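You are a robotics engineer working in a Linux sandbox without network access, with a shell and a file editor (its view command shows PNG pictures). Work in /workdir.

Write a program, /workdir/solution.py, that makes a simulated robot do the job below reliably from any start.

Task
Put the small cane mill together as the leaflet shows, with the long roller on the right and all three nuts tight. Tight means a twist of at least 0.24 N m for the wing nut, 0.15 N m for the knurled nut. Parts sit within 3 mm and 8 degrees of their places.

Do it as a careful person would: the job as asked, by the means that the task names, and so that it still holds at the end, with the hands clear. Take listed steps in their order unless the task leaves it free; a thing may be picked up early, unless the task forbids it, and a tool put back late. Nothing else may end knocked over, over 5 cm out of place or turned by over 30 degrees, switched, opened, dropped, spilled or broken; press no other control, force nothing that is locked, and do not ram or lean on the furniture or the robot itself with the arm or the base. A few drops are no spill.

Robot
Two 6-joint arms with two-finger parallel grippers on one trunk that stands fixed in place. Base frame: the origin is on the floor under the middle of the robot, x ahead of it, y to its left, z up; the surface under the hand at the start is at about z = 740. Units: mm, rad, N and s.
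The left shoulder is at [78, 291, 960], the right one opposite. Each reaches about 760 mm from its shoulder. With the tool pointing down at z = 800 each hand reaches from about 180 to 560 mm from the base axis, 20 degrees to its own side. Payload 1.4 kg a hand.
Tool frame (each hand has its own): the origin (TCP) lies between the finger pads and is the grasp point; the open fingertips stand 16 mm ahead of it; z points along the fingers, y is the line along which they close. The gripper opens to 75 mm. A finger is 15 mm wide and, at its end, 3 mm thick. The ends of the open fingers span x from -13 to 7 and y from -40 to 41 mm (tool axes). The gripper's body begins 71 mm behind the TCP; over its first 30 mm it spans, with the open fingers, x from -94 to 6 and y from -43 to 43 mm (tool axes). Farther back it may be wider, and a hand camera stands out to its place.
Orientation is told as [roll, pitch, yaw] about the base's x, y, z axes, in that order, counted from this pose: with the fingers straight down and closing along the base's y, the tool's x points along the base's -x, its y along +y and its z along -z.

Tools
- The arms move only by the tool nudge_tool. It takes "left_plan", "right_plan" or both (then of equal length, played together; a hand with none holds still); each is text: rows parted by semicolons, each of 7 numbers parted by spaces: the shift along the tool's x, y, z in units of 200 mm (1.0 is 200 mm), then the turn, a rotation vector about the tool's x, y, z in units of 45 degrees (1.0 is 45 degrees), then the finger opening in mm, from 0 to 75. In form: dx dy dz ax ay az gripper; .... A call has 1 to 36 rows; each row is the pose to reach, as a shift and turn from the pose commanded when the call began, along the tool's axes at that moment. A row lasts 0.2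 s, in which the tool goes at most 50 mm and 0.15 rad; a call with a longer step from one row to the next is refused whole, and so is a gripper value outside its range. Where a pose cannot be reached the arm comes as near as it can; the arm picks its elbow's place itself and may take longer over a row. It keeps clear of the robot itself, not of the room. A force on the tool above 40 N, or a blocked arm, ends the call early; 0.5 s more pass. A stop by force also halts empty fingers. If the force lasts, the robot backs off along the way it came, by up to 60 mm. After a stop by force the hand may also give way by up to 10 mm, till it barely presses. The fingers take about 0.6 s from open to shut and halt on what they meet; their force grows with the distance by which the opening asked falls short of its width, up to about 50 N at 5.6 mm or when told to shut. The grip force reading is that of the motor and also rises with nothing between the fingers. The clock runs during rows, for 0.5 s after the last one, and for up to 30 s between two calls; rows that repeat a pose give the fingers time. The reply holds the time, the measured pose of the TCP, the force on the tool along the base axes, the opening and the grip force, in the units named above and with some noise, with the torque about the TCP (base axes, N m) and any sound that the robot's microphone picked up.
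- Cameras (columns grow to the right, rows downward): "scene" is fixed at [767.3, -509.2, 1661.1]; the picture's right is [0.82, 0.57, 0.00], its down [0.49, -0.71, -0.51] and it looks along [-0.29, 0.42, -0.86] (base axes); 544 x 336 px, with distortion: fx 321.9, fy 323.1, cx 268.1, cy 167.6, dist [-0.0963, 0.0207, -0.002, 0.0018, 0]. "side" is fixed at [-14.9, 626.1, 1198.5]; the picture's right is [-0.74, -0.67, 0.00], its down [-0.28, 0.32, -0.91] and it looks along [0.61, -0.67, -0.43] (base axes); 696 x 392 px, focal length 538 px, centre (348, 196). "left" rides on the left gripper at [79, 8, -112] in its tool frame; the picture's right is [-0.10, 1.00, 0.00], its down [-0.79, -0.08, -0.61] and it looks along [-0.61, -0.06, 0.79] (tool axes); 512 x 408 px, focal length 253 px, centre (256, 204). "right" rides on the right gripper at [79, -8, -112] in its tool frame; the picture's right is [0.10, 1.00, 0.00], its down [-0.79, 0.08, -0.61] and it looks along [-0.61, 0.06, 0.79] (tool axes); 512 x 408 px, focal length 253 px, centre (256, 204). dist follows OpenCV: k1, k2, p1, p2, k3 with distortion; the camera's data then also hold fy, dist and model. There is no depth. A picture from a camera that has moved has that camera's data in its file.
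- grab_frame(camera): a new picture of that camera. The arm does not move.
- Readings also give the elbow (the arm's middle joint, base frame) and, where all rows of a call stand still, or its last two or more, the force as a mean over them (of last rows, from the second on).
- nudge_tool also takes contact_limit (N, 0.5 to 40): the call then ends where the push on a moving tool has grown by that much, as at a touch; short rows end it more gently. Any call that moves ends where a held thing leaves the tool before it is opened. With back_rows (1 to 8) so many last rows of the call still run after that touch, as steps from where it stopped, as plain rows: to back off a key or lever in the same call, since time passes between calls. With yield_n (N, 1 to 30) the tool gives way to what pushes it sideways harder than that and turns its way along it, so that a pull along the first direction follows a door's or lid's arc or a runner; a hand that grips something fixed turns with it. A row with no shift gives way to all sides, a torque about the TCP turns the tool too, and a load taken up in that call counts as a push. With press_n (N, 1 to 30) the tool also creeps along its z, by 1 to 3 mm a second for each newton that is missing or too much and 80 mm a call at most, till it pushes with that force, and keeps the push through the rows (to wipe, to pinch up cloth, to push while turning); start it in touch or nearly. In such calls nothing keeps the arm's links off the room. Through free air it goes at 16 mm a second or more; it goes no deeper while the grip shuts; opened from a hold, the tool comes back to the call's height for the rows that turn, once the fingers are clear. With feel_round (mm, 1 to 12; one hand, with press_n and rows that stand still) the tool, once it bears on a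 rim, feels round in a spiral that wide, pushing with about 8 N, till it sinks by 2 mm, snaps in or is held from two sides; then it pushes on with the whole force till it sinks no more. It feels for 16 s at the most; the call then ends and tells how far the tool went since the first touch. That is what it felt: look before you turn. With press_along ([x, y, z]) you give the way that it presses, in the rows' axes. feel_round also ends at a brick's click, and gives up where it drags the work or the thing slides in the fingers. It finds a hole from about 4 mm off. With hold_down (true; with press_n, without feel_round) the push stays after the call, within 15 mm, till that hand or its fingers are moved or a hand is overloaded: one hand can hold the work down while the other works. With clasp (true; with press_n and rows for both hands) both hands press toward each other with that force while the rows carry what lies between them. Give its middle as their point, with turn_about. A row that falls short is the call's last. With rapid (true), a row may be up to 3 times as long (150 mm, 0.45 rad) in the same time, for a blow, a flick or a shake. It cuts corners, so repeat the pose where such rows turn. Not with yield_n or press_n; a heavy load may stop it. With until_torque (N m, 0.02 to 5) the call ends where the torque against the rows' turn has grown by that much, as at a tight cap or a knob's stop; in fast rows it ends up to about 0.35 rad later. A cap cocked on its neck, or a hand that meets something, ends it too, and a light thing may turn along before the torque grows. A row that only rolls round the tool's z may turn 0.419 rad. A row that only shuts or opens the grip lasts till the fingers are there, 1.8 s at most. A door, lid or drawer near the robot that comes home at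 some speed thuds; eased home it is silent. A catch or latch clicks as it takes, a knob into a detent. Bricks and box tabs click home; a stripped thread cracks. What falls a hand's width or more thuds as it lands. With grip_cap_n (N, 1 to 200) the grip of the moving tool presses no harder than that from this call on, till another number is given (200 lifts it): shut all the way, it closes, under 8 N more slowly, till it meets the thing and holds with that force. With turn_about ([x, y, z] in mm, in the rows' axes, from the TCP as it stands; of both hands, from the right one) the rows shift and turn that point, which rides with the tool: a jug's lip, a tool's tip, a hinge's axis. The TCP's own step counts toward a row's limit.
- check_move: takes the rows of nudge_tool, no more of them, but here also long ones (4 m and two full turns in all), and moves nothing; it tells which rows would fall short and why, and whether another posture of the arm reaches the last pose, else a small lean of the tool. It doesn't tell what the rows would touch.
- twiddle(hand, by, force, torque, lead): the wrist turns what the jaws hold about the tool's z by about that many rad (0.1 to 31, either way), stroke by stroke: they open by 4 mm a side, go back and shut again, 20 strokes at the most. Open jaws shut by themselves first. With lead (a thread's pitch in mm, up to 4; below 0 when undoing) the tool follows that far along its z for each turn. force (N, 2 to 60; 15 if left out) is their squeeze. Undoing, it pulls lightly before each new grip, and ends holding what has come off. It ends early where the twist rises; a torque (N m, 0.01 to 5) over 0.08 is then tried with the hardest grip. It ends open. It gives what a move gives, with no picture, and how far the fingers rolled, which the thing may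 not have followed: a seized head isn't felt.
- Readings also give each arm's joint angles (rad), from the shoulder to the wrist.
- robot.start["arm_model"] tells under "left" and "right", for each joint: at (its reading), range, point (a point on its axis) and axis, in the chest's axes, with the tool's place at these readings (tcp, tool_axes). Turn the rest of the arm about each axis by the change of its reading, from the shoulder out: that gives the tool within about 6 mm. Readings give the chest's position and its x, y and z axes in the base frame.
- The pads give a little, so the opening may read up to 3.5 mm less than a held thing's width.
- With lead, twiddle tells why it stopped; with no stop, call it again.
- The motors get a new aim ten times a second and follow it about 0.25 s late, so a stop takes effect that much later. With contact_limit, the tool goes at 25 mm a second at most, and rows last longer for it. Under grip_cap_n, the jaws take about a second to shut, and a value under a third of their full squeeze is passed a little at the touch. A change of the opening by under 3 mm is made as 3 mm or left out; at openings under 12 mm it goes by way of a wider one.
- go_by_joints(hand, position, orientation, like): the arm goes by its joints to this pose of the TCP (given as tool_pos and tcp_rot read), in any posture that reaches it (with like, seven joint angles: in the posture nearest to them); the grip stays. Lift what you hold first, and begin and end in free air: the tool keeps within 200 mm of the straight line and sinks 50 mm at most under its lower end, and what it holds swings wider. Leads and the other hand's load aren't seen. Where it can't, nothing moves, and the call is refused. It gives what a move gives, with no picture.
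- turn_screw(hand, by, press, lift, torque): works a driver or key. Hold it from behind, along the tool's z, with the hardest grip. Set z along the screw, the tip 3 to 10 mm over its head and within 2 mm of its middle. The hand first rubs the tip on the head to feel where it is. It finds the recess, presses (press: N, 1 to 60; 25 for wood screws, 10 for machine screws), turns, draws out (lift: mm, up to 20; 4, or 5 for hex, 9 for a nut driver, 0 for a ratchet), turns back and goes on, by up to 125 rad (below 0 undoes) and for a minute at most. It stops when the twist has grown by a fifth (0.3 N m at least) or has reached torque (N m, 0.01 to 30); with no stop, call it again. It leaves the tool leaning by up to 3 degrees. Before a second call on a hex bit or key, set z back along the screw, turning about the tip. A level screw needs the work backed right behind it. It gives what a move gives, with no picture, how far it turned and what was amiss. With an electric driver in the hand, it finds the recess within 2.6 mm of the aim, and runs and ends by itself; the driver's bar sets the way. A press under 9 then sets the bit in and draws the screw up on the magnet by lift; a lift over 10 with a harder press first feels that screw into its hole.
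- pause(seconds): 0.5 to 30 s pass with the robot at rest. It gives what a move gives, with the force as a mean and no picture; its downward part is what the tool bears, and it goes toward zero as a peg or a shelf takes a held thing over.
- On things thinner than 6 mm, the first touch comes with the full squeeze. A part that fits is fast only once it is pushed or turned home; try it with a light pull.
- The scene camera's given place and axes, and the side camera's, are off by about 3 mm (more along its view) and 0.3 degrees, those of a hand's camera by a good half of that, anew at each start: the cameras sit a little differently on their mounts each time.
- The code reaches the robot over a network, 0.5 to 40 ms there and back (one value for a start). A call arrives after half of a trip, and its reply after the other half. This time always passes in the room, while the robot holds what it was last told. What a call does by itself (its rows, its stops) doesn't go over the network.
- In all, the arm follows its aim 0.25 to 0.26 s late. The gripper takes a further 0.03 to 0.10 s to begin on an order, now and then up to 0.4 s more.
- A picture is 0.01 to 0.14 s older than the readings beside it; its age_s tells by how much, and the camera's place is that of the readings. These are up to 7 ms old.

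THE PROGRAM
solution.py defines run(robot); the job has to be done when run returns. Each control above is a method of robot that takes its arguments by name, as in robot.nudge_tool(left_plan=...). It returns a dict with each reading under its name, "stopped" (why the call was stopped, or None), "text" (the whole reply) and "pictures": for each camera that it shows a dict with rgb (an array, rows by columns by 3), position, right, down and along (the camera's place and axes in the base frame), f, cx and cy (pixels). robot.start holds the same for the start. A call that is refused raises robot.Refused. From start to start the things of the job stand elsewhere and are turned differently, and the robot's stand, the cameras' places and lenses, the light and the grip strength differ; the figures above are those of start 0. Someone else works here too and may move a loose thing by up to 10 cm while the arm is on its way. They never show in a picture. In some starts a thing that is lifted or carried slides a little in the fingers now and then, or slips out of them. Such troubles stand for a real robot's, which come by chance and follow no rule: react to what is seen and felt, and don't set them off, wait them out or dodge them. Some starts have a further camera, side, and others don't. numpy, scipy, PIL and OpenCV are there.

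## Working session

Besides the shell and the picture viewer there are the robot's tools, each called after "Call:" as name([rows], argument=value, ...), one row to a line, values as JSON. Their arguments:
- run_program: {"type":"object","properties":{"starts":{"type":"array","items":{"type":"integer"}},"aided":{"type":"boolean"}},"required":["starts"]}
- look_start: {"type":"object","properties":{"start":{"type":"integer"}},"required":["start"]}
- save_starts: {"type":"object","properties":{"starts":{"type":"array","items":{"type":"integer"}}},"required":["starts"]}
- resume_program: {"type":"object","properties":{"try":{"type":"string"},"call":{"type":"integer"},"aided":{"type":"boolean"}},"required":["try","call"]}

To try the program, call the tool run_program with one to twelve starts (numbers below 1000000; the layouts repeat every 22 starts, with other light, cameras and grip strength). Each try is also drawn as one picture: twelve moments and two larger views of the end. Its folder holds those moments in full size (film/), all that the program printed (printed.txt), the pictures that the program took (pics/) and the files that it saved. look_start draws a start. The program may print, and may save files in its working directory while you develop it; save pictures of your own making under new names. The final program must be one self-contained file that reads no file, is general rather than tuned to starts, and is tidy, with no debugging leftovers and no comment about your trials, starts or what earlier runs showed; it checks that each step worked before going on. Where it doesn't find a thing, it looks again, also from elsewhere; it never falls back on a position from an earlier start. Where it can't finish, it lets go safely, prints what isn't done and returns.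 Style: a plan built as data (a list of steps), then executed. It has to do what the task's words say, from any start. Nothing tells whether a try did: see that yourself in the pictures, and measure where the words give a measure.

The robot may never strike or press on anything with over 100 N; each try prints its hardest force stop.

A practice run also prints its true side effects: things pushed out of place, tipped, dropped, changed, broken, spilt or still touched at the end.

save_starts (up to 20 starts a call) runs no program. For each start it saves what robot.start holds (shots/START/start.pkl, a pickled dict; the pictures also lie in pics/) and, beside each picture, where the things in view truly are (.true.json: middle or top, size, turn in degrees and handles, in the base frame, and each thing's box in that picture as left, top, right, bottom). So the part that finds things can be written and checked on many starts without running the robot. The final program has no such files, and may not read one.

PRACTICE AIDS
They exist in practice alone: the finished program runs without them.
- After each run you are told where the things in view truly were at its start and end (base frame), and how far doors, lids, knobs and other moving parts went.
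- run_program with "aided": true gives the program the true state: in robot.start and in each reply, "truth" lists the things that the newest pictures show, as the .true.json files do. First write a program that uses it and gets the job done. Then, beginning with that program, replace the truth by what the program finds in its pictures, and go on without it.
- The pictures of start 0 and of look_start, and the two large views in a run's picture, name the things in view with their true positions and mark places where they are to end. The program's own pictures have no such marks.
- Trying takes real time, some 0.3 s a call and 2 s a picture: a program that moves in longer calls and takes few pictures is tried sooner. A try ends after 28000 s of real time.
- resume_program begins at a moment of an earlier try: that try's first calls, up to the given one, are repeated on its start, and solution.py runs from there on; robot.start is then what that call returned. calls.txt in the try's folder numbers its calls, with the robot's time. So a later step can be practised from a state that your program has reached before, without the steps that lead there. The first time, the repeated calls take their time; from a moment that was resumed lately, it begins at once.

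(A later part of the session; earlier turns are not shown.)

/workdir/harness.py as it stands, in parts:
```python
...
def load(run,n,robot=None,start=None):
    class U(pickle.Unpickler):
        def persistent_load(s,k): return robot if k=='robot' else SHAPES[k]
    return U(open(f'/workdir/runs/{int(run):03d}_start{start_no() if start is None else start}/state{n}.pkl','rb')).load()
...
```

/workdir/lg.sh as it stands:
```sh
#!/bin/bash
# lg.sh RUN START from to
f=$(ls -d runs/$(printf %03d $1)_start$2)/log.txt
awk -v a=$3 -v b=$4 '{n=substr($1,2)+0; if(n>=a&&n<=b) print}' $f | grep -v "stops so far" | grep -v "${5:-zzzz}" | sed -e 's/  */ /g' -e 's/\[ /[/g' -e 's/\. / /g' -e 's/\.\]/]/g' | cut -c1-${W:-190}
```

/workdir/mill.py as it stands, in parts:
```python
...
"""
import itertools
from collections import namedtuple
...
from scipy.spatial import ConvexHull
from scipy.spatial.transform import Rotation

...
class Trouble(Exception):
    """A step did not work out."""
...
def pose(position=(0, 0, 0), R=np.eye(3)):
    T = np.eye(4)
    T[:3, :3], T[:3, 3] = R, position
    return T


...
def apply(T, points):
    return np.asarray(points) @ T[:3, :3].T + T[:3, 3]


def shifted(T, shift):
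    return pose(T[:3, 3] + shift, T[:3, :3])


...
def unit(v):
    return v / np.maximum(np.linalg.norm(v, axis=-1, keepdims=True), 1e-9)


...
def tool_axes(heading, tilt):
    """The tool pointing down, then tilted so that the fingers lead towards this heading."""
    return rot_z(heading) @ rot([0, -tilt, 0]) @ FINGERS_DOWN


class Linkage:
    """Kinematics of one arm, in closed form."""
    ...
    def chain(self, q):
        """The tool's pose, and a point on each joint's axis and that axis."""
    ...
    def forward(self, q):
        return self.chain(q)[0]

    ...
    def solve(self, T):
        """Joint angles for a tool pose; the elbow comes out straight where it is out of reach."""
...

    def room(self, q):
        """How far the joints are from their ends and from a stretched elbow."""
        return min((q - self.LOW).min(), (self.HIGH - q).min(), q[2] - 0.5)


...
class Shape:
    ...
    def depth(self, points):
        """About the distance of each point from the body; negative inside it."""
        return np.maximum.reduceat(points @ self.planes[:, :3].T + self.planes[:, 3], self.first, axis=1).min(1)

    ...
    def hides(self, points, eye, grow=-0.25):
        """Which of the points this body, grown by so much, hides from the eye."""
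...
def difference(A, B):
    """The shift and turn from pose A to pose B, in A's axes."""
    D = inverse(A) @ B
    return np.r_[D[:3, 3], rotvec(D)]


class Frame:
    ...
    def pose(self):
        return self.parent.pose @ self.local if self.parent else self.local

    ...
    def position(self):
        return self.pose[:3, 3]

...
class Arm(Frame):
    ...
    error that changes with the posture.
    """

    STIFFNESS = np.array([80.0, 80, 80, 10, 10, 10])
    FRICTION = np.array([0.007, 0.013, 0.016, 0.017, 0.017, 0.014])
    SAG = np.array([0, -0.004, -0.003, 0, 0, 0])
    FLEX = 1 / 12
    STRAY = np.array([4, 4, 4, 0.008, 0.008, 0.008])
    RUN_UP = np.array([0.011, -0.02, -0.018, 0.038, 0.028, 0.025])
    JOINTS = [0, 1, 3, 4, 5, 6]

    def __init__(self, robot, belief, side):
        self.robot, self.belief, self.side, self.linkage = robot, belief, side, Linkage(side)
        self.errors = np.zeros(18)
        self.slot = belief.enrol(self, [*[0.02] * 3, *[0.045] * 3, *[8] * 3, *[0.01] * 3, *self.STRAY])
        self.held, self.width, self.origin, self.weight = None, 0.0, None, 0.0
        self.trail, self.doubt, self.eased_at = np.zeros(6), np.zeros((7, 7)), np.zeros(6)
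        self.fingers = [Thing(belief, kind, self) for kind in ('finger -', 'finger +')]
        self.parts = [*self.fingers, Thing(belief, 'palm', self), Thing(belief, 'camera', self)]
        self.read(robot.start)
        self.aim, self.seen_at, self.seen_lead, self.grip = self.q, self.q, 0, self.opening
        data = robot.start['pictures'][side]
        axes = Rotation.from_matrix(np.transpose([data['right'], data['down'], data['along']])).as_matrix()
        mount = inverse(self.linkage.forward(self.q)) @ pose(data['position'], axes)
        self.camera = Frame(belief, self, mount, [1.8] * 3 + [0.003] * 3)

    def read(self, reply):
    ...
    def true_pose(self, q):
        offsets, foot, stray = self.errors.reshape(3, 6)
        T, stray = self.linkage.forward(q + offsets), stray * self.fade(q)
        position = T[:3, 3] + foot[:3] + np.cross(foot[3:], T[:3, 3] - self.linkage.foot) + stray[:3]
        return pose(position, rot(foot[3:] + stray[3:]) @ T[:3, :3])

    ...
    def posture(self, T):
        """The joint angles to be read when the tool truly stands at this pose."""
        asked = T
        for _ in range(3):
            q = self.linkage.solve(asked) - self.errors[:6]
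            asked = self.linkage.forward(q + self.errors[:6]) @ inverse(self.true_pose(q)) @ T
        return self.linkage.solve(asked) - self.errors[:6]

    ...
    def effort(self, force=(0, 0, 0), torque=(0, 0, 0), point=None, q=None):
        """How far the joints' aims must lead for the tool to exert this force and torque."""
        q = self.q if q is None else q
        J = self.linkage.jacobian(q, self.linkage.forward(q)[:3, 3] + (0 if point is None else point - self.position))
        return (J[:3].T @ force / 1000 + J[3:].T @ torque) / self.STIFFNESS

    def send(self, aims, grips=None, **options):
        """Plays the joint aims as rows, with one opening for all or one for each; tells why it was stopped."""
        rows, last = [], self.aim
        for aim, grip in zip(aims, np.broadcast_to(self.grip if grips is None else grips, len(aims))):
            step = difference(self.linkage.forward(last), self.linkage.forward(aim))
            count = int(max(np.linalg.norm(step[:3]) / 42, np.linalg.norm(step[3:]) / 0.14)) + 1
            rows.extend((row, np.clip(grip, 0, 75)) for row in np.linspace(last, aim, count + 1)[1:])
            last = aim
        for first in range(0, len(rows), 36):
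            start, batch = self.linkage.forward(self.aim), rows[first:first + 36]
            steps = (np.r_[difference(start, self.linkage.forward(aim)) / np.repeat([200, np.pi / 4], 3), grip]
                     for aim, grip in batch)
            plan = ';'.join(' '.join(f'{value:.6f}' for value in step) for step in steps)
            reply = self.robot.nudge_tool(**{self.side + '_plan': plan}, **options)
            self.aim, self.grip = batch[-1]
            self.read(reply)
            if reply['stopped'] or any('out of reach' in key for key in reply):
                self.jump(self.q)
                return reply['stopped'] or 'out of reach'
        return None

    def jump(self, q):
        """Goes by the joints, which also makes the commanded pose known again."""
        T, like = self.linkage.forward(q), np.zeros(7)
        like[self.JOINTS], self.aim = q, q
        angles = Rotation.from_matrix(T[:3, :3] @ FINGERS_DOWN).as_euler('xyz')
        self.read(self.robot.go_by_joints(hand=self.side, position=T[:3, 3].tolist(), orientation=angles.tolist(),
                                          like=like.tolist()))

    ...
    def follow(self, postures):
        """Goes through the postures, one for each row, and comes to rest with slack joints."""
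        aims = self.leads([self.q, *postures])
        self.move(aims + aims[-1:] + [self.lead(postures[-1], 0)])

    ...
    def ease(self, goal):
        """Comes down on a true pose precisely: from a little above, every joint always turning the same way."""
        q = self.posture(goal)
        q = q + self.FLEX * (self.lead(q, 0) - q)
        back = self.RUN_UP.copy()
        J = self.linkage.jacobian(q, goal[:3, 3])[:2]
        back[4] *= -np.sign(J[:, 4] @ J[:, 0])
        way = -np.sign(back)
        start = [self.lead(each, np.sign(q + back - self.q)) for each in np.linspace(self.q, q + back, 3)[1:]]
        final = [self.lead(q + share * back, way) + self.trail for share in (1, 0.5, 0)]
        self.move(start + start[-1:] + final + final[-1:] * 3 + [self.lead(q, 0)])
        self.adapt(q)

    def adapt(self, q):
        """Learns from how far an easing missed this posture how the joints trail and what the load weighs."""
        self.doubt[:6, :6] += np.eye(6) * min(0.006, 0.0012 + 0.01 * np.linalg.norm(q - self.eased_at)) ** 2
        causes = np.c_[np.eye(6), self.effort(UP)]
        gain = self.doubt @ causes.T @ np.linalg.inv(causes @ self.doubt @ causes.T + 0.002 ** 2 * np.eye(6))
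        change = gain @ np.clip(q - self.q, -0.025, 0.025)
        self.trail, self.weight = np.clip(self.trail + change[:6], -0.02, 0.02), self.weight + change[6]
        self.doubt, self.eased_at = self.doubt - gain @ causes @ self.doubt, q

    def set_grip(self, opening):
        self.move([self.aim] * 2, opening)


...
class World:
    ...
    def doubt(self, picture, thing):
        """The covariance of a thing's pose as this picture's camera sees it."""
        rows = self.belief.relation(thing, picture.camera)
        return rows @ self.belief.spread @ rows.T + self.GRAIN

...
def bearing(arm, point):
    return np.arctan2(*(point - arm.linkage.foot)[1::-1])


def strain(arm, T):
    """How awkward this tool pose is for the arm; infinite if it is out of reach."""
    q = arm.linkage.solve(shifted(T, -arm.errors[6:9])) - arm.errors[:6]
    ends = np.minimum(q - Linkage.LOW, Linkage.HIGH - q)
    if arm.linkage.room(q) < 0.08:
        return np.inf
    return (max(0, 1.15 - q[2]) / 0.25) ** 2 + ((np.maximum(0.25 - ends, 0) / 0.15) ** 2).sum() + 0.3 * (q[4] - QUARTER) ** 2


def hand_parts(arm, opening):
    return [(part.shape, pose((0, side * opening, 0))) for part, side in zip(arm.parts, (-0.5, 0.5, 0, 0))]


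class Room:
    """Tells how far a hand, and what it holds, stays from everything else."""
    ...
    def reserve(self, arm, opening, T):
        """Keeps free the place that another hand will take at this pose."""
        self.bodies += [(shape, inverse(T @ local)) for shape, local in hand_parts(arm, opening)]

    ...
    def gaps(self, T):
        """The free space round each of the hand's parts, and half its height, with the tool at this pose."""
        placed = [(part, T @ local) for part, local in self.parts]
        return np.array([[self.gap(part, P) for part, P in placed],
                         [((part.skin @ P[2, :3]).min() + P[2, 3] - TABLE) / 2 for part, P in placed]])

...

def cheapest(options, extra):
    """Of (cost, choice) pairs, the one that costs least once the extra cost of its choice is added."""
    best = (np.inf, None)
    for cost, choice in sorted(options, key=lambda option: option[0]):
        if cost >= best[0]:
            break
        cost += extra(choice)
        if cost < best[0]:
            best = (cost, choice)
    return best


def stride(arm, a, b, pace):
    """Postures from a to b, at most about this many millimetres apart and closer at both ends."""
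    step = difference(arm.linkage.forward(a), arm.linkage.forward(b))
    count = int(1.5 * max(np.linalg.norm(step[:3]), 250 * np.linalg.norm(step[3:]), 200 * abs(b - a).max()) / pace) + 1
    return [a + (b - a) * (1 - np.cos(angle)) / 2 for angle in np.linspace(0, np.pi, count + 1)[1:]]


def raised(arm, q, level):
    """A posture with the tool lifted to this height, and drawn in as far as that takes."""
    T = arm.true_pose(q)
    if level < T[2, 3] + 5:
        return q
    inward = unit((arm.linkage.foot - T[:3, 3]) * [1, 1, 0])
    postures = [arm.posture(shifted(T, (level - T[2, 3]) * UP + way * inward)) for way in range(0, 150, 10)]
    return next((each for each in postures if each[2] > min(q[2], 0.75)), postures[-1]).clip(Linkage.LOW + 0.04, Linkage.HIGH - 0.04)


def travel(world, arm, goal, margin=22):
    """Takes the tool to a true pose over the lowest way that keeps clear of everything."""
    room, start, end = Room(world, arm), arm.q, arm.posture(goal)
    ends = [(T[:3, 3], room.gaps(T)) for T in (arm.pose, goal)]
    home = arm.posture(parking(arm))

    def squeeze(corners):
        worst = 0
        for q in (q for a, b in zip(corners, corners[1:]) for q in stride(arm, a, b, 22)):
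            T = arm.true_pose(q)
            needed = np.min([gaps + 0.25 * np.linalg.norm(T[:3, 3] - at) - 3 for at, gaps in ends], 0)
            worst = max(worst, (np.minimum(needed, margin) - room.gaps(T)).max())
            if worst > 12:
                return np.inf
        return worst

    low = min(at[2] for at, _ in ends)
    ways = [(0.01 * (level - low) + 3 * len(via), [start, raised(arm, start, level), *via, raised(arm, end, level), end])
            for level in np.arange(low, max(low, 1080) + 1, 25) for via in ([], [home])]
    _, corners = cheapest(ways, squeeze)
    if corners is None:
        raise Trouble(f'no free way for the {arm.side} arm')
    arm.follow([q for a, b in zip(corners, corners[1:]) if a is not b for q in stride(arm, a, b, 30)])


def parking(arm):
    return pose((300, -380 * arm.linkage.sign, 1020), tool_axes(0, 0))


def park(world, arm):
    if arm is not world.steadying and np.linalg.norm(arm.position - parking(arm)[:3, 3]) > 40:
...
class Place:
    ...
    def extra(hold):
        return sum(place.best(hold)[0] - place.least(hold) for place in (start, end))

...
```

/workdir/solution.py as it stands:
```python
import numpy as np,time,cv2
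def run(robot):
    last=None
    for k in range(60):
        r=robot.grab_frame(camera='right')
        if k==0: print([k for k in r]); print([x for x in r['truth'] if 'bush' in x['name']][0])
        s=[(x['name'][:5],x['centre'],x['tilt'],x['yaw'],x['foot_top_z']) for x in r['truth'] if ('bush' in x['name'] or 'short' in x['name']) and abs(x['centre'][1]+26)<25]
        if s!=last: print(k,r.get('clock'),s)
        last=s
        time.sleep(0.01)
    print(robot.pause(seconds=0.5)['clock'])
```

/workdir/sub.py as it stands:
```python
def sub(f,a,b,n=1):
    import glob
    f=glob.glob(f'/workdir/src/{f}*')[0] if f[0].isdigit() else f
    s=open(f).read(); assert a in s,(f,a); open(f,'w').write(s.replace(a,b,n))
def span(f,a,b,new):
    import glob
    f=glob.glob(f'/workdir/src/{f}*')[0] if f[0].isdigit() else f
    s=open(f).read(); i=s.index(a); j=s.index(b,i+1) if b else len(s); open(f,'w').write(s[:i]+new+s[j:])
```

```bash
cd /workdir && ls -d runs/034*; cat runs/034_start*/solution.py | head -50; cat runs/034_start*/printed.txt | cut -c1-200 | head -60
```

```text
runs/034_start2
runs/034_start3
runs/034_start4
import sys; sys.path.insert(0,'/workdir')
from harness import *
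import harness
def ease(a,q,up,shares,hold=3,start_rows=2):
    back=np.array(up,float); J=a.linkage.jacobian(q,a.linkage.forward(q)[:3,3])[:2]
    back[4]*=-np.sign(J[:,4]@J[:,0]); way=-np.sign(back)
    start=[a.lead(e,np.sign(q+back-a.q)) for e in np.linspace(a.q,q+back,start_rows+1)[1:]]
    final=[a.lead(q+s*back,way) for s in shares]
    a.move(start+start[-1:]+final+final[-1:]*hold+[a.lead(q,0)])
U=Arm.RUN_UP
V={'A':(U,(1,.5,0)),
   'B':(U*[1,2,2,1,1,1],(1,.5,0)),
   'C':(U*[2,2.5,2.5,2,2,2],(1,.67,.33,0)),
   'D':(U*[1,2,2,1,1,1],(0,)),
   'E':(U,(0,)),
   'F':(U*[1.5,2,2,1.5,1.5,1.5],(1,.75,.5,.25,0)),
   'G':(U*[1.5,2,2,1.5,1.5,1.5],(.5,0))}
def run(robot):
    harness.R=robot=Spy(robot); w=World(robot,[]); rng=np.random.default_rng(0); out={}
    for a in w.arms: a.jump(a.posture(parking(a)))
    a=w.arms[start_no()%2]
    for q3 in (0.72,0.95,1.25,1.9):
        b=-0.3*(1 if a.side=='left' else -1)
        T=min((grip_pose(np.r_[a.linkage.foot[:2]+r*rot_z(b)[:2,0],930],b,35*DEG) for r in range(250,700,3)),key=lambda T:abs(a.posture(T)[2]-q3))
        a.follow(stride(a,a.q,a.posture(T),30))
        for k,(up,sh) in V.items():
            E=[];Q=[]
            for i in range(9):
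                G=shifted(T,rng.normal(size=3)); q=a.posture(G); ease(a,q,up,sh)
                E.append(a.linkage.forward(a.q)[:3,3]-G[:3,3]); Q.append(a.q-q)
            out[q3,k]=E,Q; E=np.array(E)[1:]@rot_z(b); Q=np.array(Q)[1:]*1e3
            print(q3,k,'sd',E.std(0).round(1),'mean',E.mean(0).round(1),'jsd',Q.std(0).round(1))
    pickle.dump(out,open('ease.pkl','wb'))
import sys; sys.path.insert(0,'/workdir')
from harness import *
import harness
def ease(a,q,up,shares,hold=3,start_rows=2):
    back=np.array(up,float); J=a.linkage.jacobian(q,a.linkage.forward(q)[:3,3])[:2]
    back[4]*=-np.sign(J[:,4]@J[:,0]); way=-np.sign(back)
    start=[a.lead(e,np.sign(q+back-a.q)) for e in np.linspace(a.q,q+back,start_rows+1)[1:]]
    final=[a.lead(q+s*back,way) for s in shares]
    a.move(start+start[-1:]+final+final[-1:]*hold+[a.lead(q,0)])
U=Arm.RUN_UP
V={'A':(U,(1,.5,0)),
   'B':(U*[1,2,2,1,1,1],(1,.5,0)),
   'C':(U*[2,2.5,2.5,2,2,2],(1,.67,.33,0)),
   'D':(U*[1,2,2,1,1,1],(0,)),
   'E':(U,(0,)),
   'F':(U*[1.5,2,2,1.5,1.5,1.5],(1,.75,.5,.25,0)),
   'G':(U*[1.5,2,2,1.5,1.5,1.5],(.5,0))}
0.72 A sd [1.7 0.5 1.7] mean [-2.   0.2 -0.3] jsd [ 1.1  5.1 12.7  7.   1.4  1.8]
0.72 B sd [1.1 1.3 1.2] mean [-1.4 -0.1 -1.9] jsd [ 2.4 10.  17.4  8.9  1.4  2.3]
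0.72 C sd [1.1 0.4 2.8] mean [-2.8  0.6 -1.7] jsd [ 1.   5.7 13.6  7.9  2.1  1.7]
0.72 D sd [2.  1.1 3.6] mean [-2.4 -1.7 -6.3] jsd [ 2.1 12.1 17.5  9.   1.9  2.9]
0.72 E sd [2.5 0.7 3.3] mean [-2.7 -0.4 -3.8] jsd [ 1.7 12.1 26.5 10.6  2.3  1.7]
0.72 F sd [1.7 0.3 3.7] mean [-2.4  0.3  0.6] jsd [ 0.6  6.9 13.6  6.   1.3  1.2]
0.72 G sd [0.5 0.7 1. ] mean [-2.9  0.2 -3.4] jsd [ 1.6  5.6 12.   9.2  1.8  1.5]
0.95 A sd [0.6 0.8 1.1] mean [-2.  -0.1  1. ] jsd [1.7 4.7 8.2 5.1 1.3 2.1]
0.95 B sd [1.2 0.8 1.8] mean [-1.7  0.1 -1.3] jsd [ 1.6  5.  10.8  6.1  1.6  1.9]
0.95 C sd [0.8 0.5 1.8] mean [-1.9  0.9 -1.2] jsd [1.3 3.8 5.1 2.9 1.7 1.9]
0.95 D sd [1.  1.2 0.8] mean [-3.2 -0.6 -4.3] jsd [ 2.3  6.2 12.7  9.3  2.7  2.3]
0.95 E sd [1.  1.1 3.2] mean [-2.9  0.4 -3. ] jsd [2.2 7.2 8.  4.1 1.5 2.3]
0.95 F sd [0.4 0.7 1.9] mean [-1.8  0.1 -0.3] jsd [1.5 4.  3.5 2.2 1.6 1.6]
0.95 G sd [0.8 0.8 0.7] mean [-2.2  1.1 -1.8] jsd [ 1.4  4.8 10.   5.6  2.   2. ]
1.25 A sd [1.1 0.7 1.8] mean [-1.7  0.8 -2.1] jsd [1.5 5.  6.8 4.4 1.4 2.5]
1.25 B sd [1.3 0.8 1.4] mean [-1.6 -0.2 -0.7] jsd [ 1.8  6.2 11.5  6.8  1.6  2.3]
1.25 C sd [1.  0.5 0.8] mean [-1.   0.9  0.1] jsd [1.4 5.6 7.3 3.  1.8 2. ]
1.25 D sd [1.4 1.2 1.8] mean [-1.7  0.9 -3.9] jsd [ 3.   6.6 12.5  7.7  3.4  3.5]
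1.25 E sd [0.5 1.7 1.6] mean [-1.   1.2 -1.7] jsd [3.7 4.3 6.3 6.5 2.3 3. ]
1.25 F sd [1.1 1.  1. ] mean [-0.9  0.9  0.1] jsd [1.9 4.9 9.4 5.2 0.8 1.1]
1.25 G sd [1.  0.9 1.3] mean [-1.6  1.8 -3. ] jsd [1.9 3.9 8.  4.9 1.7 1.9]
1.9 A sd [0.7 0.7 1. ] mean [-0.7  1.3 -0.7] jsd [2.1 2.3 4.4 3.9 1.8 2.6]
1.9 B sd [1.4 0.5 1.3] mean [-0.8  1.4 -1.1] jsd [1.7 4.7 5.4 3.5 2.1 2.8]
1.9 C sd [0.9 0.6 0.8] mean [-0.5  0.2 -0.1] jsd [2.1 3.9 4.8 3.2 2.7 2.1]
1.9 D sd [0.9 0.7 1.5] mean [-1.6  1.  -3.3] jsd [2.3 2.5 5.2 3.8 2.3 3. ]
1.9 E sd [1.5 1.2 1.1] mean [-1.  -0.  -2.1] jsd [3.5 6.6 5.7 2.8 2.6 3. ]
1.9 F sd [0.7 0.6 1.1] mean [-1.3  0.9  0.2] jsd [1.8 2.3 4.1 2.6 1.4 1.5]
1.9 G sd [1.1 0.7 1.3] mean [-1.6  0.9 -2.3] jsd [1.8 3.8 6.8 5.2 1.6 1.1]
0.72 A sd [0.8 0.5 3.5] mean [-2.6  0.9 -2. ] jsd [0.9 9.  8.5 6.2 2.1 1.5]
0.72 B sd [0.9 0.6 2.5] mean [-2.   0.9 -3.3] jsd [ 1.1  6.7 13.1  7.5  1.1  2.4]
0.72 C sd [1.3 0.6 2.3] mean [-2.7  0.  -2.2] jsd [ 0.7  6.4 14.7  8.5  2.5  1. ]
0.72 D sd [2.2 1.1 3.2] mean [-2.8  0.3 -3.7] jsd [ 2.4  6.9 11.6  8.1  2.5  2.4]
0.72 E sd [1.  0.9 2.8] mean [-3.1  0.3 -1.1] jsd [ 1.7  9.8 14.1  9.5  1.8  2.2]
0.72 F sd [1.  0.6 1.6] mean [-2.3  0.4  0.5] jsd [ 1.1  5.7 13.7  8.   1.3  1.5]
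0.72 G sd [1.1 1.2 2. ] mean [-3.2  0.4 -4.3] jsd [ 2.4  8.2 19.2 10.3  2.1  2.2]
0.95 A sd [0.8 0.6 0.9] mean [-1.8  0.1  0.5] jsd [1.  4.1 7.1 4.4 1.8 1.1]
0.95 B sd [1.2 0.7 1.1] mean [-2.8  0.3 -1.3] jsd [1.4 5.2 8.4 4.6 1.5 1.8]
0.95 C sd [0.5 0.4 1.7] mean [-2.  -0.1 -0.3] jsd [1.  3.3 7.2 5.6 1.7 1. ]
0.95 D sd [0.9 1.  1.5] mean [-1.9  0.3 -4.6] jsd [2.  5.5 9.2 6.4 2.7 3.1]
0.95 E sd [1.4 1.1 3.6] mean [-2.  -0.  -1.6] jsd [2.3 8.1 8.7 5.2 3.  1.5]
0.95 F sd [0.5 0.4 1.4] mean [-1.9 -0.3  0.1] jsd [0.9 3.5 3.7 3.4 1.3 2.9]
0.95 G sd [1.  0.9 1.2] mean [-2.9 -0.1 -2.4] jsd [1.5 5.2 8.8 6.  1.8 1.6]
1.25 A sd [0.6 0.8 0.5] mean [-1.3  0.   0.9] jsd [1.2 2.5 4.9 3.5 1.7 1.6]
1.25 B sd [0.7 0.7 0.7] mean [-2.6  0.1 -0.8] jsd [1.4 2.9 6.  4.  1.3 2.2]
1.25 C sd [1.  0.5 1.2] mean [-2.4 -0.1 -0.6] jsd [1.2 3.2 6.  2.9 1.8 1.9]
1.25 D sd [1.3 0.8 1.5] mean [-2.8  0.2 -4. ] jsd [ 1.6  5.5 11.   6.   2.3  2.2]
1.25 E sd [0.5 0.8 1.3] mean [-2.5  0.1 -0.8] jsd [1.  4.1 3.7 4.  2.2 1.4]
1.25 F sd [0.3 0.8 0.8] mean [-2.1  0.3  0.6] jsd [2.  2.8 3.4 3.8 2.3 3. ]
1.25 G sd [1.  0.9 1.3] mean [-2.5  0.4 -2.2] jsd [1.8 3.  7.5 5.4 2.3 2. ]
1.9 A sd [0.4 0.9 0.9] mean [-1.5  0.3  0.6] jsd [2.4 2.  2.1 2.9 2.6 3.2]
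1.9 B sd [0.6 0.3 0.3] mean [-2.   0.4 -0.7] jsd [1.  2.5 2.6 2.7 1.9 2. ]
1.9 C sd [0.8 0.6 1.2] mean [-1.6 -0.2  0. ] jsd [1.6 2.9 4.8 3.3 3.9 1.8]
1.9 D sd [0.7 0.6 1. ] mean [-1.9 -0.2 -2.5] jsd [2.  2.4 5.  4.  2.2 2.3]
1.9 E sd [0.8 1.1 0.8] mean [-1.7 -0.1 -0.6] jsd [3.3 4.6 4.  2.7 2.8 3.8]
1.9 F sd [0.6 0.4 0.6] mean [-1.2  0.   0.4] jsd [1.2 2.8 2.4 2.2 1.3 1.5]
1.9 G sd [0.4 0.8 1. ] mean [-2.4  0.2 -1.9] jsd [2.1 2.4 4.1 4.2 1.9 2.7]
0.72 A sd [1.2 0.5 3.4] mean [-2.1 -0.9 -4.2] jsd [1.1 5.2 7.4 5.7 2.2 2.2]
0.72 B sd [0.7 0.6 0.6] mean [-1.6 -1.  -2.8] jsd [ 1.1  7.1 14.2  8.9  1.3  1.9]
0.72 C sd [1.5 0.9 2.4] mean [-2.1 -0.1 -2.4] jsd [1.3 3.7 8.5 3.8 2.1 2.8]
0.72 D sd [1.8 1.  2.1] mean [-2.7 -0.2 -5.1] jsd [ 1.8 12.  23.4 12.8  1.8  2.1]
```

```bash
cd /workdir && for s in 2 3 4 5; do echo start $s; awk '/=====/{t=($0~/tighten|turn the/); if(t) printf "\n%s: ",$0} t&&/ drag /{match($0,/turn -?[0-9]+/); a=substr($0,RSTART+5,RLENGTH-5); match($0,/M \[.*\]/); m=substr($0,RSTART+3,RLENGTH-4); split(m,x," "); printf "%s/%s/%d ",a,x[3],$NF}' runs/029_start$s/log.txt | cut -c1-900; echo; done; python3 - <<'EOF'
import pickle,numpy as np
for s in (2,3,4):
    o=pickle.load(open(f'/workdir/runs/034_start{s}/ease.pkl','rb'))
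    for v in 'AF': print(s,v,[ (np.mean(o[q,v][1][1:],0)*1e3).round(0).tolist() for q in (0.95,1.25,1.9)])
EOF
```

```text
start 2

#412 698s ===== 8 tighten the left wing nut: -119/0.19/13 -58/0.01/0 -7/0.13/0 -7/0.15/0 -7/0.17/0 -7/0.17/0 -7/0.15/0 -7/0.15/0 -7/0.13/0 -7/0.12/0 -6/0.1/15 -7/0.17/15 -7/0.16/15 -7/0.13/15 -7/0.19/15 -7/0.17/15 -7/0.19/15 -7/0.16/14 -7/0.19/14 -7/0.19/14 -7/0.19/14 -7/0.21/14 -7/0.17/14 -7/0.19/14 -7/0.14/14 -7/0.15/14 -7/0.16/14 -118/0.15/14 -118/0.18/34 -119/0.2/14 -118/0.16/2 -119/0.17/15 -119/0.17/12 -119/0.2/13 

start 3

#647 1081s ===== 8 tighten the left wing nut: -19/-0.17/7 -7/-0.11/6 -7/-0.13/5 -8/-0.16/4 -7/-0.2/3 -7/-0.08/2 -5/0.16/2 -8/0.14/2 -7/0.16/2 -7/0.19/2 -7/0.21/2 -7/0.16/2 -7/0.14/2 -7/0.14/2 -7/0.11/2 -6/0.14/15 -7/0.17/15 -7/0.17/15 -7/0.17/15 -7/0.22/15 -7/0.2/15 -7/0.22/15 -7/0.21/15 -7/0.19/15 -7/0.21/15 -7/0.19/15 -7/0.18/15 -7/0.19/15 -7/0.2/15 -7/0.17/15 -7/0.21/15 -7/0.16/15 -119/0.2/34 -119/0.14/14 -119/0.16/14 -16/0.02/2 -6/0.15/2 -7/0.2/2 -7/0.16/2 -7/0.17/2 -7/0.2/2 -7/0.22/2 -7/0.21/2 -7/0.21/2 -7/0.19/2 -7/0.22/2 -7/0.21/2 -7/0.2/2 -7/0.16/2 -7/0.17/2 -119/0.19/13 -119/0.17/14 -119/0.16/34 -119/0.19/14 -119/0.15/14 -120/0.15/34 -119/0.12/13 -118/0.14/14 -119/0.18/34 -118/0.18/13 -71/0.01/14 -4/0.51/14 -7/0.45/14 -7/0.62/14 -7/0.83/14 
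#849 1478s ===== 10 tighten the right wing nut: -117/0.12/2 -119/0.18/14 -119/0.15/34 -119/0.08/14 -118/0.17/14 -120/0.15/34 -119/0.12/15 -118/0.16/14 -119/0.17/34 -119/0.16/14 -119/0.11/13 -119/0.17/34 -118/0.16/14 -118/0.1/15 -119/0.18/34 -119/0.15/13 -119/0.16/14 -119/0.15/34 -53/0.12/13 -4/0.49/13 -7/0.43/14 -6/0.58/14 -6/0.8/14 -7/0.93/14 
#1178 2137s ===== 16 tighten the knurled nut: -119/0.13/24 -119/0.08/22 -118/0.14/24 -119/0.12/24 -119/0.15/23 -119/0.1/24 -119/0.12/24 -119/0.14/23 -119/0.12/24 -119/0.12/24 -119/0.14/23 -119/0.15/24 -119/0.12/24 -119/0.1/23 -119/0.13/24 -119/0.15/23 -118/0.17/24 -118/0.22/24 -83/-0.05/23 -5/0.38/23 -7/0.44/23 -7/0.46/23 -7/0.46/23 -7/0.5/23 -4/0.48/24 -8/0.28/24 -8/0.14/23 -6/0.33/23 -6/0.54/23 -7/0.61/23 
#1288 2412s ===== 18 turn the crank as the leaflet shows it: -25/0.22/23 

start 4

#415 675s ===== 8 tighten the left wing nut: -119/0.16/13 -119/0.12/14 -119/0.17/15 -119/0.13/34 -119/0.13/15 -119/0.15/15 -120/0.17/34 -119/0.13/15 -119/0.13/15 -119/0.13/34 -119/0.11/14 -119/0.11/13 -20/0.04/15 -6/0.13/15 -7/0.19/15 -7/0.18/15 -7/0.13/15 -7/0.16/15 -7/0.22/15 -7/0.19/15 -7/0.18/15 -7/0.16/15 -7/0.16/15 -7/0.19/15 -7/0.19/15 -7/0.15/15 -7/0.15/15 -6/0.16/34 -7/0.16/34 -7/0.15/34 -7/0.18/34 -7/0.15/34 -7/0.14/34 -7/0.15/34 -7/0.16/34 -7/0.16/34 -7/0.15/34 -7/0.17/34 -7/0.2/34 -7/0.18/34 -7/0.17/34 -7/0.19/34 -7/0.18/34 -7/0.13/34 -119/0.15/14 -119/0.14/15 -96/0.01/34 -5/0.54/34 -6/0.65/34 -7/0.75/34 -6/0.2/15 -7/0.09/14 -6/0.26/14 -7/0.35/14 -6/0.48/14 -8/0.41/14 -5/0.85/14 
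#592 1044s ===== 10 tighten the right wing nut: -117/0.16/2 -118/0.18/13 -118/0.15/33 -118/0.19/14 -118/0.14/14 -119/0.17/34 -118/0.15/14 -118/0.18/14 -118/0.17/34 -118/0.17/13 -119/0.18/14 -119/0.15/34 -118/0.17/13 -118/0.15/13 -118/0.22/33 -119/0.18/14 -118/0.14/14 -119/0.21/34 -91/0.05/11 -4/0.62/11 -6/0.81/11 
#887 1658s ===== 16 tighten the knurled nut: -120/0.16/24 -119/0.12/23 -119/0.14/23 -119/0.16/24 -119/0.11/23 -119/0.14/24 -119/0.16/24 -119/0.15/23 -119/0.16/24 -119/0.17/24 -120/0.16/23 -119/0.15/24 -119/0.16/23 -119/0.13/24 -119/0.15/24 -119/0.19/23 -118/0.15/24 -118/0.27/23 -89/-0.02/24 -5/0.46/24 -7/0.49/24 -7/0.49/24 -7/0.5/24 -6/0.24/23 -5/0.56/23 -7/0.64/23 
#992 1949s ===== 18 turn the crank as the leaflet shows it: -22/0.21/24 

start 5

#314 513s ===== 8 tighten the left wing nut: -119/0.15/13 -118/0.15/14 -118/0.12/34 -119/0.14/14 -119/0.11/14 -119/0.17/35 -118/0.17/14 -119/0.15/12 -119/0.15/14 -119/0.15/14 -119/0.1/14 -119/0.16/14 -118/0.17/34 -119/0.14/14 -119/0.16/14 -96/-0.02/35 -4/0.67/35 -6/0.8/35 -7/0.64/34 -7/0.07/13 -6/0.31/13 -8/0.24/13 -6/0.59/7 -4/1.1/6 
#478 881s ===== 10 tighten the right wing nut: -119/0.13/13 -119/0.14/15 -119/0.18/34 -119/0.18/14 -119/0.12/14 -120/0.11/34 -119/0.13/14 -119/0.13/14 -119/0.13/34 -119/0.15/14 -119/0.15/14 -119/0.16/34 -119/0.16/14 -119/0.18/14 -119/0.14/34 -119/0.14/15 -119/0.15/14 -101/-0.11/34 -5/0.52/34 -6/0.72/34 -6/0.24/14 -8/0.1/14 -6/0.26/13 -6/0.35/13 -6/0.47/13 -8/0.37/14 -6/0.5/14 -6/0.85/14 
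#814 1520s ===== 16 tighten the knurled nut: -119/0.15/23 -119/0.12/24 -119/0.13/24 -119/0.13/23 -119/0.13/24 -119/0.14/24 -119/0.12/23 -119/0.12/24 -119/0.14/24 -119/0.13/23 -119/0.19/24 -119/0.17/24 -118/0.15/23 -119/0.13/24 -119/0.16/23 -119/0.24/24 -118/0.19/24 -118/0.2/22 -14/0./24 -5/0.52/24 -8/0.31/24 -7/0.26/22 -6/0.45/22 -4/0.96/23 
#916 1785s ===== 18 turn the crank as the leaflet shows it: -30/0.13/23 

2 A [[2.0, -4.0, 0.0, 9.0, 6.0, 1.0], [-0.0, 3.0, -0.0, 7.0, 5.0, -0.0], [-1.0, 4.0, -6.0, 10.0, 4.0, -1.0]]
2 F [[2.0, -1.0, 0.0, 8.0, 7.0, 2.0], [0.0, 2.0, -7.0, 11.0, 6.0, 1.0], [0.0, 0.0, -4.0, 11.0, 6.0, 1.0]]
3 A [[0.0, 1.0, -6.0, 14.0, 1.0, -1.0], [1.0, 1.0, -9.0, 15.0, 3.0, -1.0], [1.0, 1.0, -8.0, 17.0, 1.0, -1.0]]
3 F [[0.0, 0.0, -4.0, 13.0, 1.0, -2.0], [1.0, -0.0, -5.0, 15.0, 2.0, -2.0], [1.0, 3.0, -10.0, 17.0, 2.0, -1.0]]
4 A [[1.0, 1.0, -3.0, 10.0, 0.0, 0.0], [1.0, 2.0, -4.0, 9.0, 1.0, 0.0], [-0.0, 4.0, -1.0, 6.0, 0.0, -1.0]]
4 F [[0.0, 1.0, -1.0, 8.0, 0.0, -0.0], [1.0, 2.0, -1.0, 5.0, 1.0, -0.0], [1.0, 3.0, -2.0, 7.0, 1.0, 0.0]]
```

```bash
cd /workdir && grep -n "no free way" runs/029_start*/log.txt | cut -c1-150; ./lg.sh 29 6 108 175 "glide\|miss [0-9]\|ease" | head -70
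```

```text
runs/029_start1/log.txt:555:#322 534s TROUBLE no free way for the right arm @ travel < set_down < recover
runs/029_start1/log.txt:566:#328 545s TROUBLE no free way for the right arm @ travel < set_down < recover
runs/029_start1/log.txt:572:#332 550s TROUBLE no free way for the right arm @ travel < set_down < recover
runs/029_start1/log.txt:573:#332 550s TROUBLE no free way for the left arm @ travel < park < clear_hands
runs/029_start3/log.txt:356:#223 348s TROUBLE no free way for the right arm @ travel < watch < approach < run < fit_part
runs/029_start3/log.txt:399:#247 396s TROUBLE no free way for the right arm @ travel < watch < approach < run < fit_part
runs/029_start6/log.txt:154:#122 219s TROUBLE no free way for the right arm @ travel < set_down < recover
runs/029_start6/log.txt:158:#126 226s TROUBLE no free way for the right arm @ travel < set_down < recover
#109 195s look r bush OK 0.72/184 mill 0.44 [-92.9 52 -0.2] lean 0.4 yaw -5 | err [-4.7 3.7 -0.6] tilt 0 yaw -115.0
#110 197s set_grip r 0.0 moved [-0 0.1 0.1] F [1.1 0.3 0.6] open 24.8
#111 197s look r bush OK 0.73/148 mill 0.46 [-93.3 50.8 -0.2] lean 0.6 yaw -2 | err [-5.1 3.6 -0.6] tilt 1 yaw -115.0
#112 200s lift r 35.0 moved [-0.2 -1.4 31.2] F [-1.6 -1.8 -1.2] open 24.8
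#113 200s look r bush uns OK 0.75/150 mill 0.59 [-93.9 50.4 31 ] lean 0.5 yaw -3 | err [-4.9 3.3 -0.4] tilt 1 yaw -115.0
#114 204s travel r [527 -162 845] miss [-6 -1 -0] cpu 0.5 sim 4
#115 204s look r bush uns OK 0.64/149 mill 0.72 [-5.9 -22.5 77.4] lean 0.8 yaw -29 | err [-4 4.9 -0.3] tilt 1 yaw -142.0
#117 212s key left hand out of reach, approached as far as the arm can row 20 (row 20: the arm would meet the other arm; short by 4.0 mm and 0.0 rad)
#118 213s TROUBLE the left arm was stopped: out of reach @ move < follow < travel < watch < approach < run < fit_part
#120 215s set_grip l 93.0 moved [0 0 0] F [2.9 -5.6 2.5] open 75.0
#122 219s lift r 45.0 moved [-0.1 -0.8 40.8] F [-0.8 -1 -1.5] open 24.8
#122 219s TROUBLE no free way for the right arm @ travel < set_down < recover
#124 222s set_grip l 93.0 moved [0 0 0] F [1.3 -2 0.9] open 75.0
#126 226s lift r 45.0 moved [0.4 0.1 45.8] F [-6.5 -2.9 -2.7] open 24.8
#126 226s TROUBLE no free way for the right arm @ travel < set_down < recover
#128 229s set_grip l 93.0 moved [0 0 0] F [0.6 -2.3 0.4] open 75.0
#130 232s key right hand out of reach, approached as far as the arm can row 9 (row 9: joint 4 at its end (1 is at the shoulder); short by 5.0 mm and 0.0 rad)
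#132 240s travel l [300 380 1020] miss [-3 0 1] cpu 0.2 sim 7
#133 244s key heard thud
#133 244s travel r [300 -380 1020] miss [-0 2 2] cpu 0.2 sim 5
```

```bash
cd /workdir && python3 ov.py 29 3 374 375 388 -s 3 -b 110 -c 3
```

```text
(no output)
```

View /workdir/v/a.png

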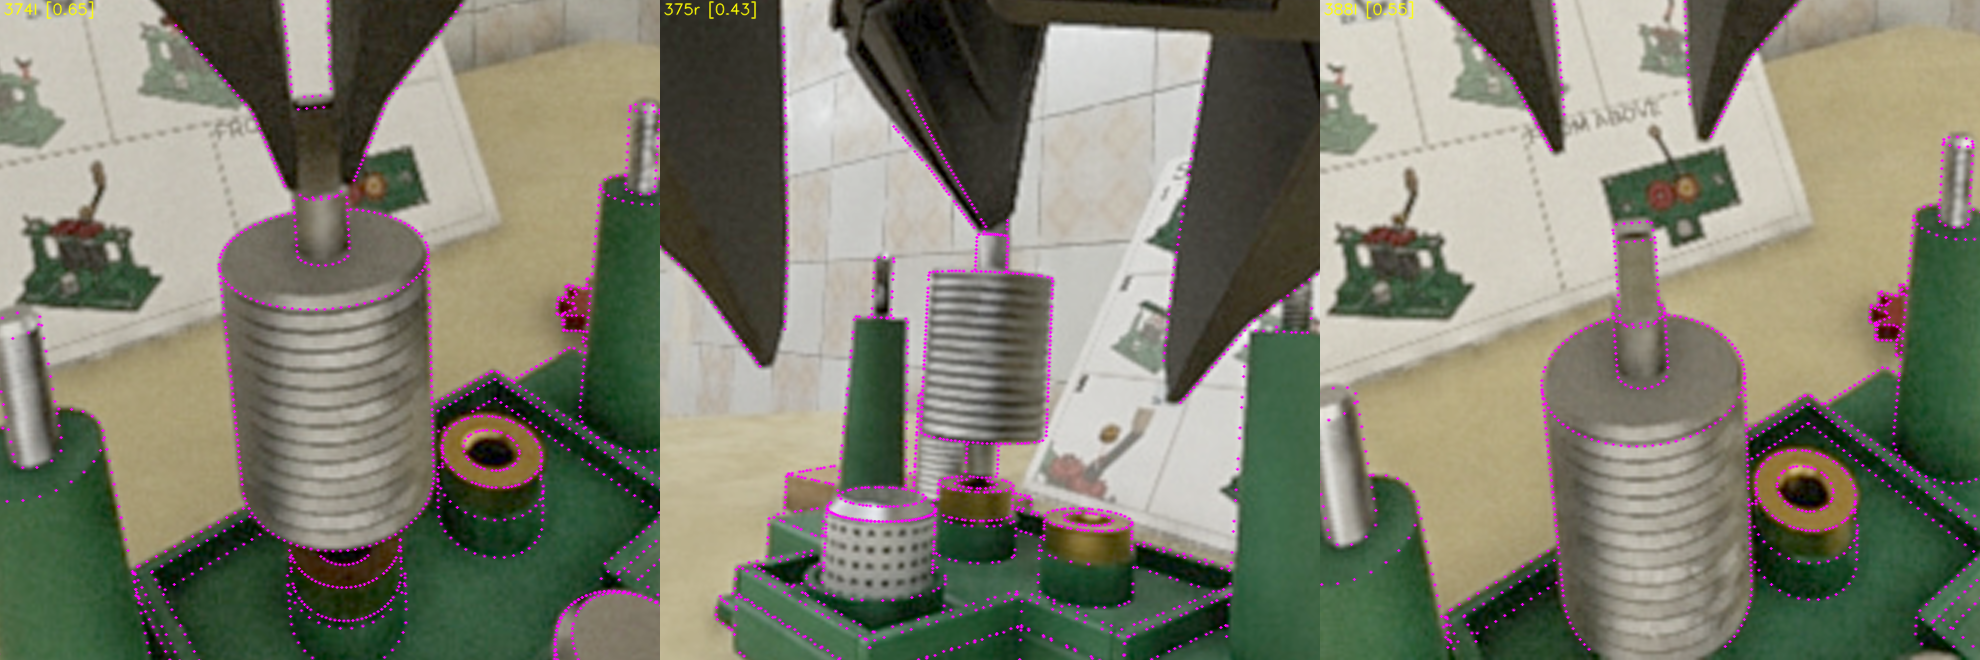

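```bash
cd /workdir && cp -r src old/src_029
python3 - <<'EOF'
from sub import *
span('50','    def send(self','    def jump(self','''    def plan(self, rows):
        """Rows of joint aims and openings, as the robot wants them told."""
        start = self.linkage.forward(self.aim)
        steps = (np.r_[difference(start, self.linkage.forward(aim)) / np.repeat([200, np.pi / 4], 3), grip] for aim, grip in rows)
        return {self.side + '_plan': ';'.join(' '.join(f'{value:.6f}' for value in step) for step in steps)}

    def send(self, aims, grips=None, **options):
        """Plays the joint aims as rows, with one opening for all or one for each; tells why it was stopped."""
        rows, last = [], self.aim
        for aim, grip in zip(Linkage.within(aims), np.broadcast_to(self.grip if grips is None else grips, len(aims))):
            step = difference(self.linkage.forward(last), self.linkage.forward(aim))
            count = int(max(np.linalg.norm(step[:3]) / 42, np.linalg.norm(step[3:]) / 0.14)) + 1
            rows.extend((row, np.clip(grip, 0, 75)) for row in np.linspace(last, aim, count + 1)[1:])
            last = aim
        for first in range(0, len(rows), 36):
            batch = rows[first:first + 36]
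            reply = self.robot.nudge_tool(**self.plan(batch), **options)
            self.aim, self.grip = batch[-1]
            self.read(reply)
            if reply['stopped'] or any('out of reach' in key for key in reply):
                far_short = abs(self.aim - self.q).max() > 0.08
                self.jump(self.q)
                if reply['stopped'] or far_short:
                    return reply['stopped'] or 'out of reach'
        return None

''')
sub('10','''    def room(self, q):''','''    @classmethod
    def within(cls, q, margin=0.015):
        return np.clip(q, cls.LOW + margin, cls.HIGH - margin)

    def room(self, q):''')
sub('50','RUN_UP = np.array([0.011, -0.02, -0.018, 0.038, 0.028, 0.025])','RUN_UP = np.array([0.016, -0.036, -0.033, 0.06, 0.042, 0.037])')
sub('50','self.trail, self.doubt, self.eased_at = np.zeros(6), np.zeros((7, 7)), np.zeros(6)','self.trail, self.doubt, self.eased_at = np.array([0, 0, 0.003, -0.009, 0, 0]), np.zeros((7, 7)), self.RUN_UP')
sub('50','''        self.trail, self.doubt, self.eased_at = np.array([0, 0, 0.003, -0.009, 0, 0]), np.zeros((7, 7)), self.RUN_UP''','''        self.trail, self.doubt, self.eased_at = np.array([0, 0, 0.003, -0.009, 0, 0]), np.zeros((7, 7)), np.zeros(6)''')
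sub('50','for share in (1, 0.5, 0)]','for share in np.linspace(1, 0, 5)]')
span('50','        self.doubt[:6, :6] += ','    def set_grip','''        self.doubt[:6, :6] += np.eye(6) * min(0.003, 0.0009 + 0.005 * np.linalg.norm(q - self.eased_at)) ** 2
        causes = np.c_[np.eye(6), self.effort(UP)]
        gain = self.doubt @ causes.T @ np.linalg.inv(causes @ self.doubt @ causes.T + 0.003 ** 2 * np.eye(6))
        miss = q - self.q
        change = gain @ miss / max(1, abs(miss).max() / 0.012)
        self.trail, self.weight = np.clip(self.trail + change[:6], -0.02, 0.02), self.weight + change[6]
        self.doubt, self.eased_at = self.doubt - gain @ causes @ self.doubt, q

''')

span('70','def strain(','def hand_parts','''def strain(arm, T):
    """How awkward this tool pose is for the arm; infinite if it is out of reach or meets the robot's body."""
    q = arm.linkage.solve(shifted(T, -arm.errors[6:9])) - arm.errors[:6]
    ends = np.minimum(q - Linkage.LOW, Linkage.HIGH - q)
    if arm.linkage.room(q) < 0.08 or (apply(T, [(92, 0, -128), (-100, 0, -150)])[:, 0] < [190, 245]).any():
        return np.inf
    return (max(0, 1.15 - q[2]) / 0.25) ** 2 + ((np.maximum(0.25 - ends, 0) / 0.15) ** 2).sum() + 0.3 * (q[4] - QUARTER) ** 2


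''')
span('70','def cheapest(','def stride(','''def ranked(options, extra):
    """The (cost, choice) pairs, cheapest first, once each choice's extra cost is added; that is worked out only as needed."""
    queue = sorted((cost, index, False, choice) for index, (cost, choice) in enumerate(options))
    while queue and queue[0][0] < np.inf:
        cost, index, complete, choice = heapq.heappop(queue)
        if complete:
            yield cost, choice
        else:
            heapq.heappush(queue, (cost + extra(choice), index, True, choice))


def cheapest(options, extra):
    return next(ranked(options, extra), (np.inf, None))


''')
sub('00','import itertools','import heapq\nimport itertools')
span('70','def raised(',None,'''def raised(arm, q, level):
    """A posture with the tool lifted to this height, and drawn in as far as that takes."""
    T = arm.true_pose(q)
    if level < T[2, 3] + 5:
        return q
    inward = unit((arm.linkage.foot - T[:3, 3]) * [1, 1, 0])
    postures = [arm.posture(shifted(T, (level - T[2, 3]) * UP + way * inward)) for way in range(0, 150, 10)]
    return Linkage.within(next((each for each in postures if each[2] > min(q[2], 0.75)), postures[-1]), 0.07)


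def backed_off(arm, q):
    """A posture with the tool drawn back along the fingers and out to the arm's own side."""
    T = arm.true_pose(q)
    return Linkage.within(arm.posture(shifted(T, -50 * T[:3, 2] + [0, -50 * arm.linkage.sign, 0])), 0.07)


def feasible(world, arm, postures, afterwards=()):
    """Asks the robot whether the arm can go through these postures, and the other arm then through those."""
    other = world.other(arm)
    postures = postures[::-1][::1 + len(postures) // 30][::-1]
    plans = arm.plan((q, arm.grip) for q in postures + postures[-1:] * len(afterwards))
    if afterwards:
        plans.update(other.plan((q, other.grip) for q in [other.aim] * len(postures) + afterwards))
    return not any('fall short' in key for key in world.robot.check_move(**plans))


def route(world, arm, goal, afterwards=(), margin=22):
    """The postures along the lowest way to a true pose that keeps clear of everything; None if there is none."""
    room, start, end = Room(world, arm), arm.q, arm.posture(goal)
    ends = [(T[:3, 3], room.gaps(T)) for T in (arm.pose, goal)]
    home = arm.posture(parking(arm))

    def postures(corners, pace):
        return [q for a, b in zip(corners, corners[1:]) if a is not b for q in stride(arm, a, b, pace)]

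    def squeeze(corners):
        worst = 0
        for q in postures(corners, 22):
            T = arm.true_pose(q)
            needed = np.min([gaps + 0.25 * np.linalg.norm(T[:3, 3] - at) - 3 for at, gaps in ends], 0)
            worst = max(worst, (np.minimum(needed, margin) - room.gaps(T)).max())
            if worst > 12:
                return np.inf
        return worst

    low, ways = min(at[2] for at, _ in ends), []
    for out, back in ((start, end), (backed_off(arm, start), end), (start, backed_off(arm, end))):
        for level, via in itertools.product(np.arange(low, max(low, 1080) + 1, 25), ([], [home])):
            cost = 0.01 * (level - low) + 3 * len(via) + 4 * (out is not start or back is not end)
            ways.append((cost, [start, out, raised(arm, out, level), *via, raised(arm, back, level), back, end]))
    clear = (postures(corners, 30) for _, corners in itertools.islice(ranked(ways, squeeze), 8))
    return next((way for way in clear if feasible(world, arm, way, afterwards)), None)


def travel(world, arm, goal):
    if not go_to_any(world, arm, [(0, goal)]):
        raise Trouble(f'no free way for the {arm.side} arm')


def go_to_any(world, arm, choices, afterwards=()):
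    """Goes to the first of the (cost, pose) pairs to which there is a way; tells whether there was one."""
    ways = (route(world, arm, T, afterwards) for _, T in itertools.islice(choices, 8))
    way = next(filter(None, ways), None)
    if way:
        arm.follow(way)
    return bool(way)


def parking(arm):
    return pose((300, -380 * arm.linkage.sign, 1020), tool_axes(0, 0))


def parked(arm):
    return np.linalg.norm(arm.position - parking(arm)[:3, 3]) < 40


def park(world, arm):
    if arm is not world.steadying and not arm.held and not parked(arm):
        arm.grip = arm.grip if arm.position[2] < TABLE + 140 else 75
        travel(world, arm, parking(arm))


def overlook(world, arm, point):
    """Brings this arm's camera high over a point on the table, which then shows clear of the fingers."""
    options, arm.grip, room = [], 75, Room(world, arm, 75)
    for turn, tilt, height in itertools.product((-20, 0, 20), range(-12, 55, 6), (220, 260)):
        R = tool_axes(bearing(arm, point) + turn * DEG, tilt * DEG)
        sight, eye = R @ [-0.34, 0, 0.94], R @ arm.camera.local[:3, 3]
        T = pose(point + sight * (eye[2] + height) / sight[2] - eye, R)
        options.append((strain(arm, T) + abs(tilt) / 15 + abs(turn) / 40 + height / 40, T))
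    return go_to_any(world, arm, ranked(options, lambda T: 0 if room.gaps(T).min() > 25 else np.inf))


def watch(world, arm, point, depth=0):
    """Brings this arm's camera to where it sees the point well, while the other hand may go down by the depth."""
    other, arm.grip = world.other(arm), 75
    room, across = Room(world, arm), unit(point - other.camera.position)
    screens = list(room.bodies)
    room.reserve(other, other.opening + 18, shifted(other.pose, -depth * UP))
    room.reserve(other, other.opening + 18, shifted(other.pose, 35 * UP))
    ring = point + np.array([(12 * np.cos(a), 12 * np.sin(a), 3) for a in np.arange(8) * np.pi / 4])

    def view(T):
        eye = apply(T, arm.camera.local[:3, 3])
        hidden = sum(shape.hides(apply(back, ring), apply(back, eye), 2) for shape, back in screens) > 0
        least = min(room.gaps(T).min(), room.REACH)
        wrists = (each.linkage.chain(q)[1][3:5] for each, q in ((arm, arm.posture(T)), (other, other.q)))
        apart = cdist(*wrists).min()
        return np.inf if least < 18 or apart < 150 else 6 * hidden.mean() + (room.REACH - least) / 8 + max(0, 210 - apart) / 20

    options = []
    for turn, tilt, ahead in itertools.product(range(-75, 76, 15), range(0, 61, 12), (80, 110, 140, 180)):
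        R = tool_axes(bearing(arm, point) + turn * DEG, tilt * DEG)
        T = pose(point - ahead * R[:, 2], R)
        alike = unit(point - apply(T, arm.camera.local[:3, 3])) @ across
        options.append((strain(arm, T) / 2 + ahead / 50 + 5 * alike ** 2 + abs(tilt - 30) / 30, T))
    closer = np.array([-8, 8 * other.linkage.sign, 0])
    afterwards = [other.posture(shifted(other.pose, closer + rise * UP)) for rise in (0, 30, -depth)]
    return go_to_any(world, arm, ranked(options, view), afterwards)


''')
sub('00','from scipy.spatial.transform','from scipy.spatial.distance import cdist\nfrom scipy.spatial.transform')
EOF
grep -n "cheapest" src/*.py
```

```text
src/70_routes.py:64:    """The (cost, choice) pairs, cheapest first, once each choice's extra cost is added; that is worked out only as needed."""
src/70_routes.py:74:def cheapest(options, extra):
src/75_grips.py:49:            self.chosen[hold] = cheapest(self.options[hold], self.rooms[hold.arm, hold.grip.width].crowding)
src/75_grips.py:58:    cost, hold = cheapest([(((hold.tilt - 0.4) / 0.4) ** 2 + start.least(hold) + end.least(hold), hold)
```

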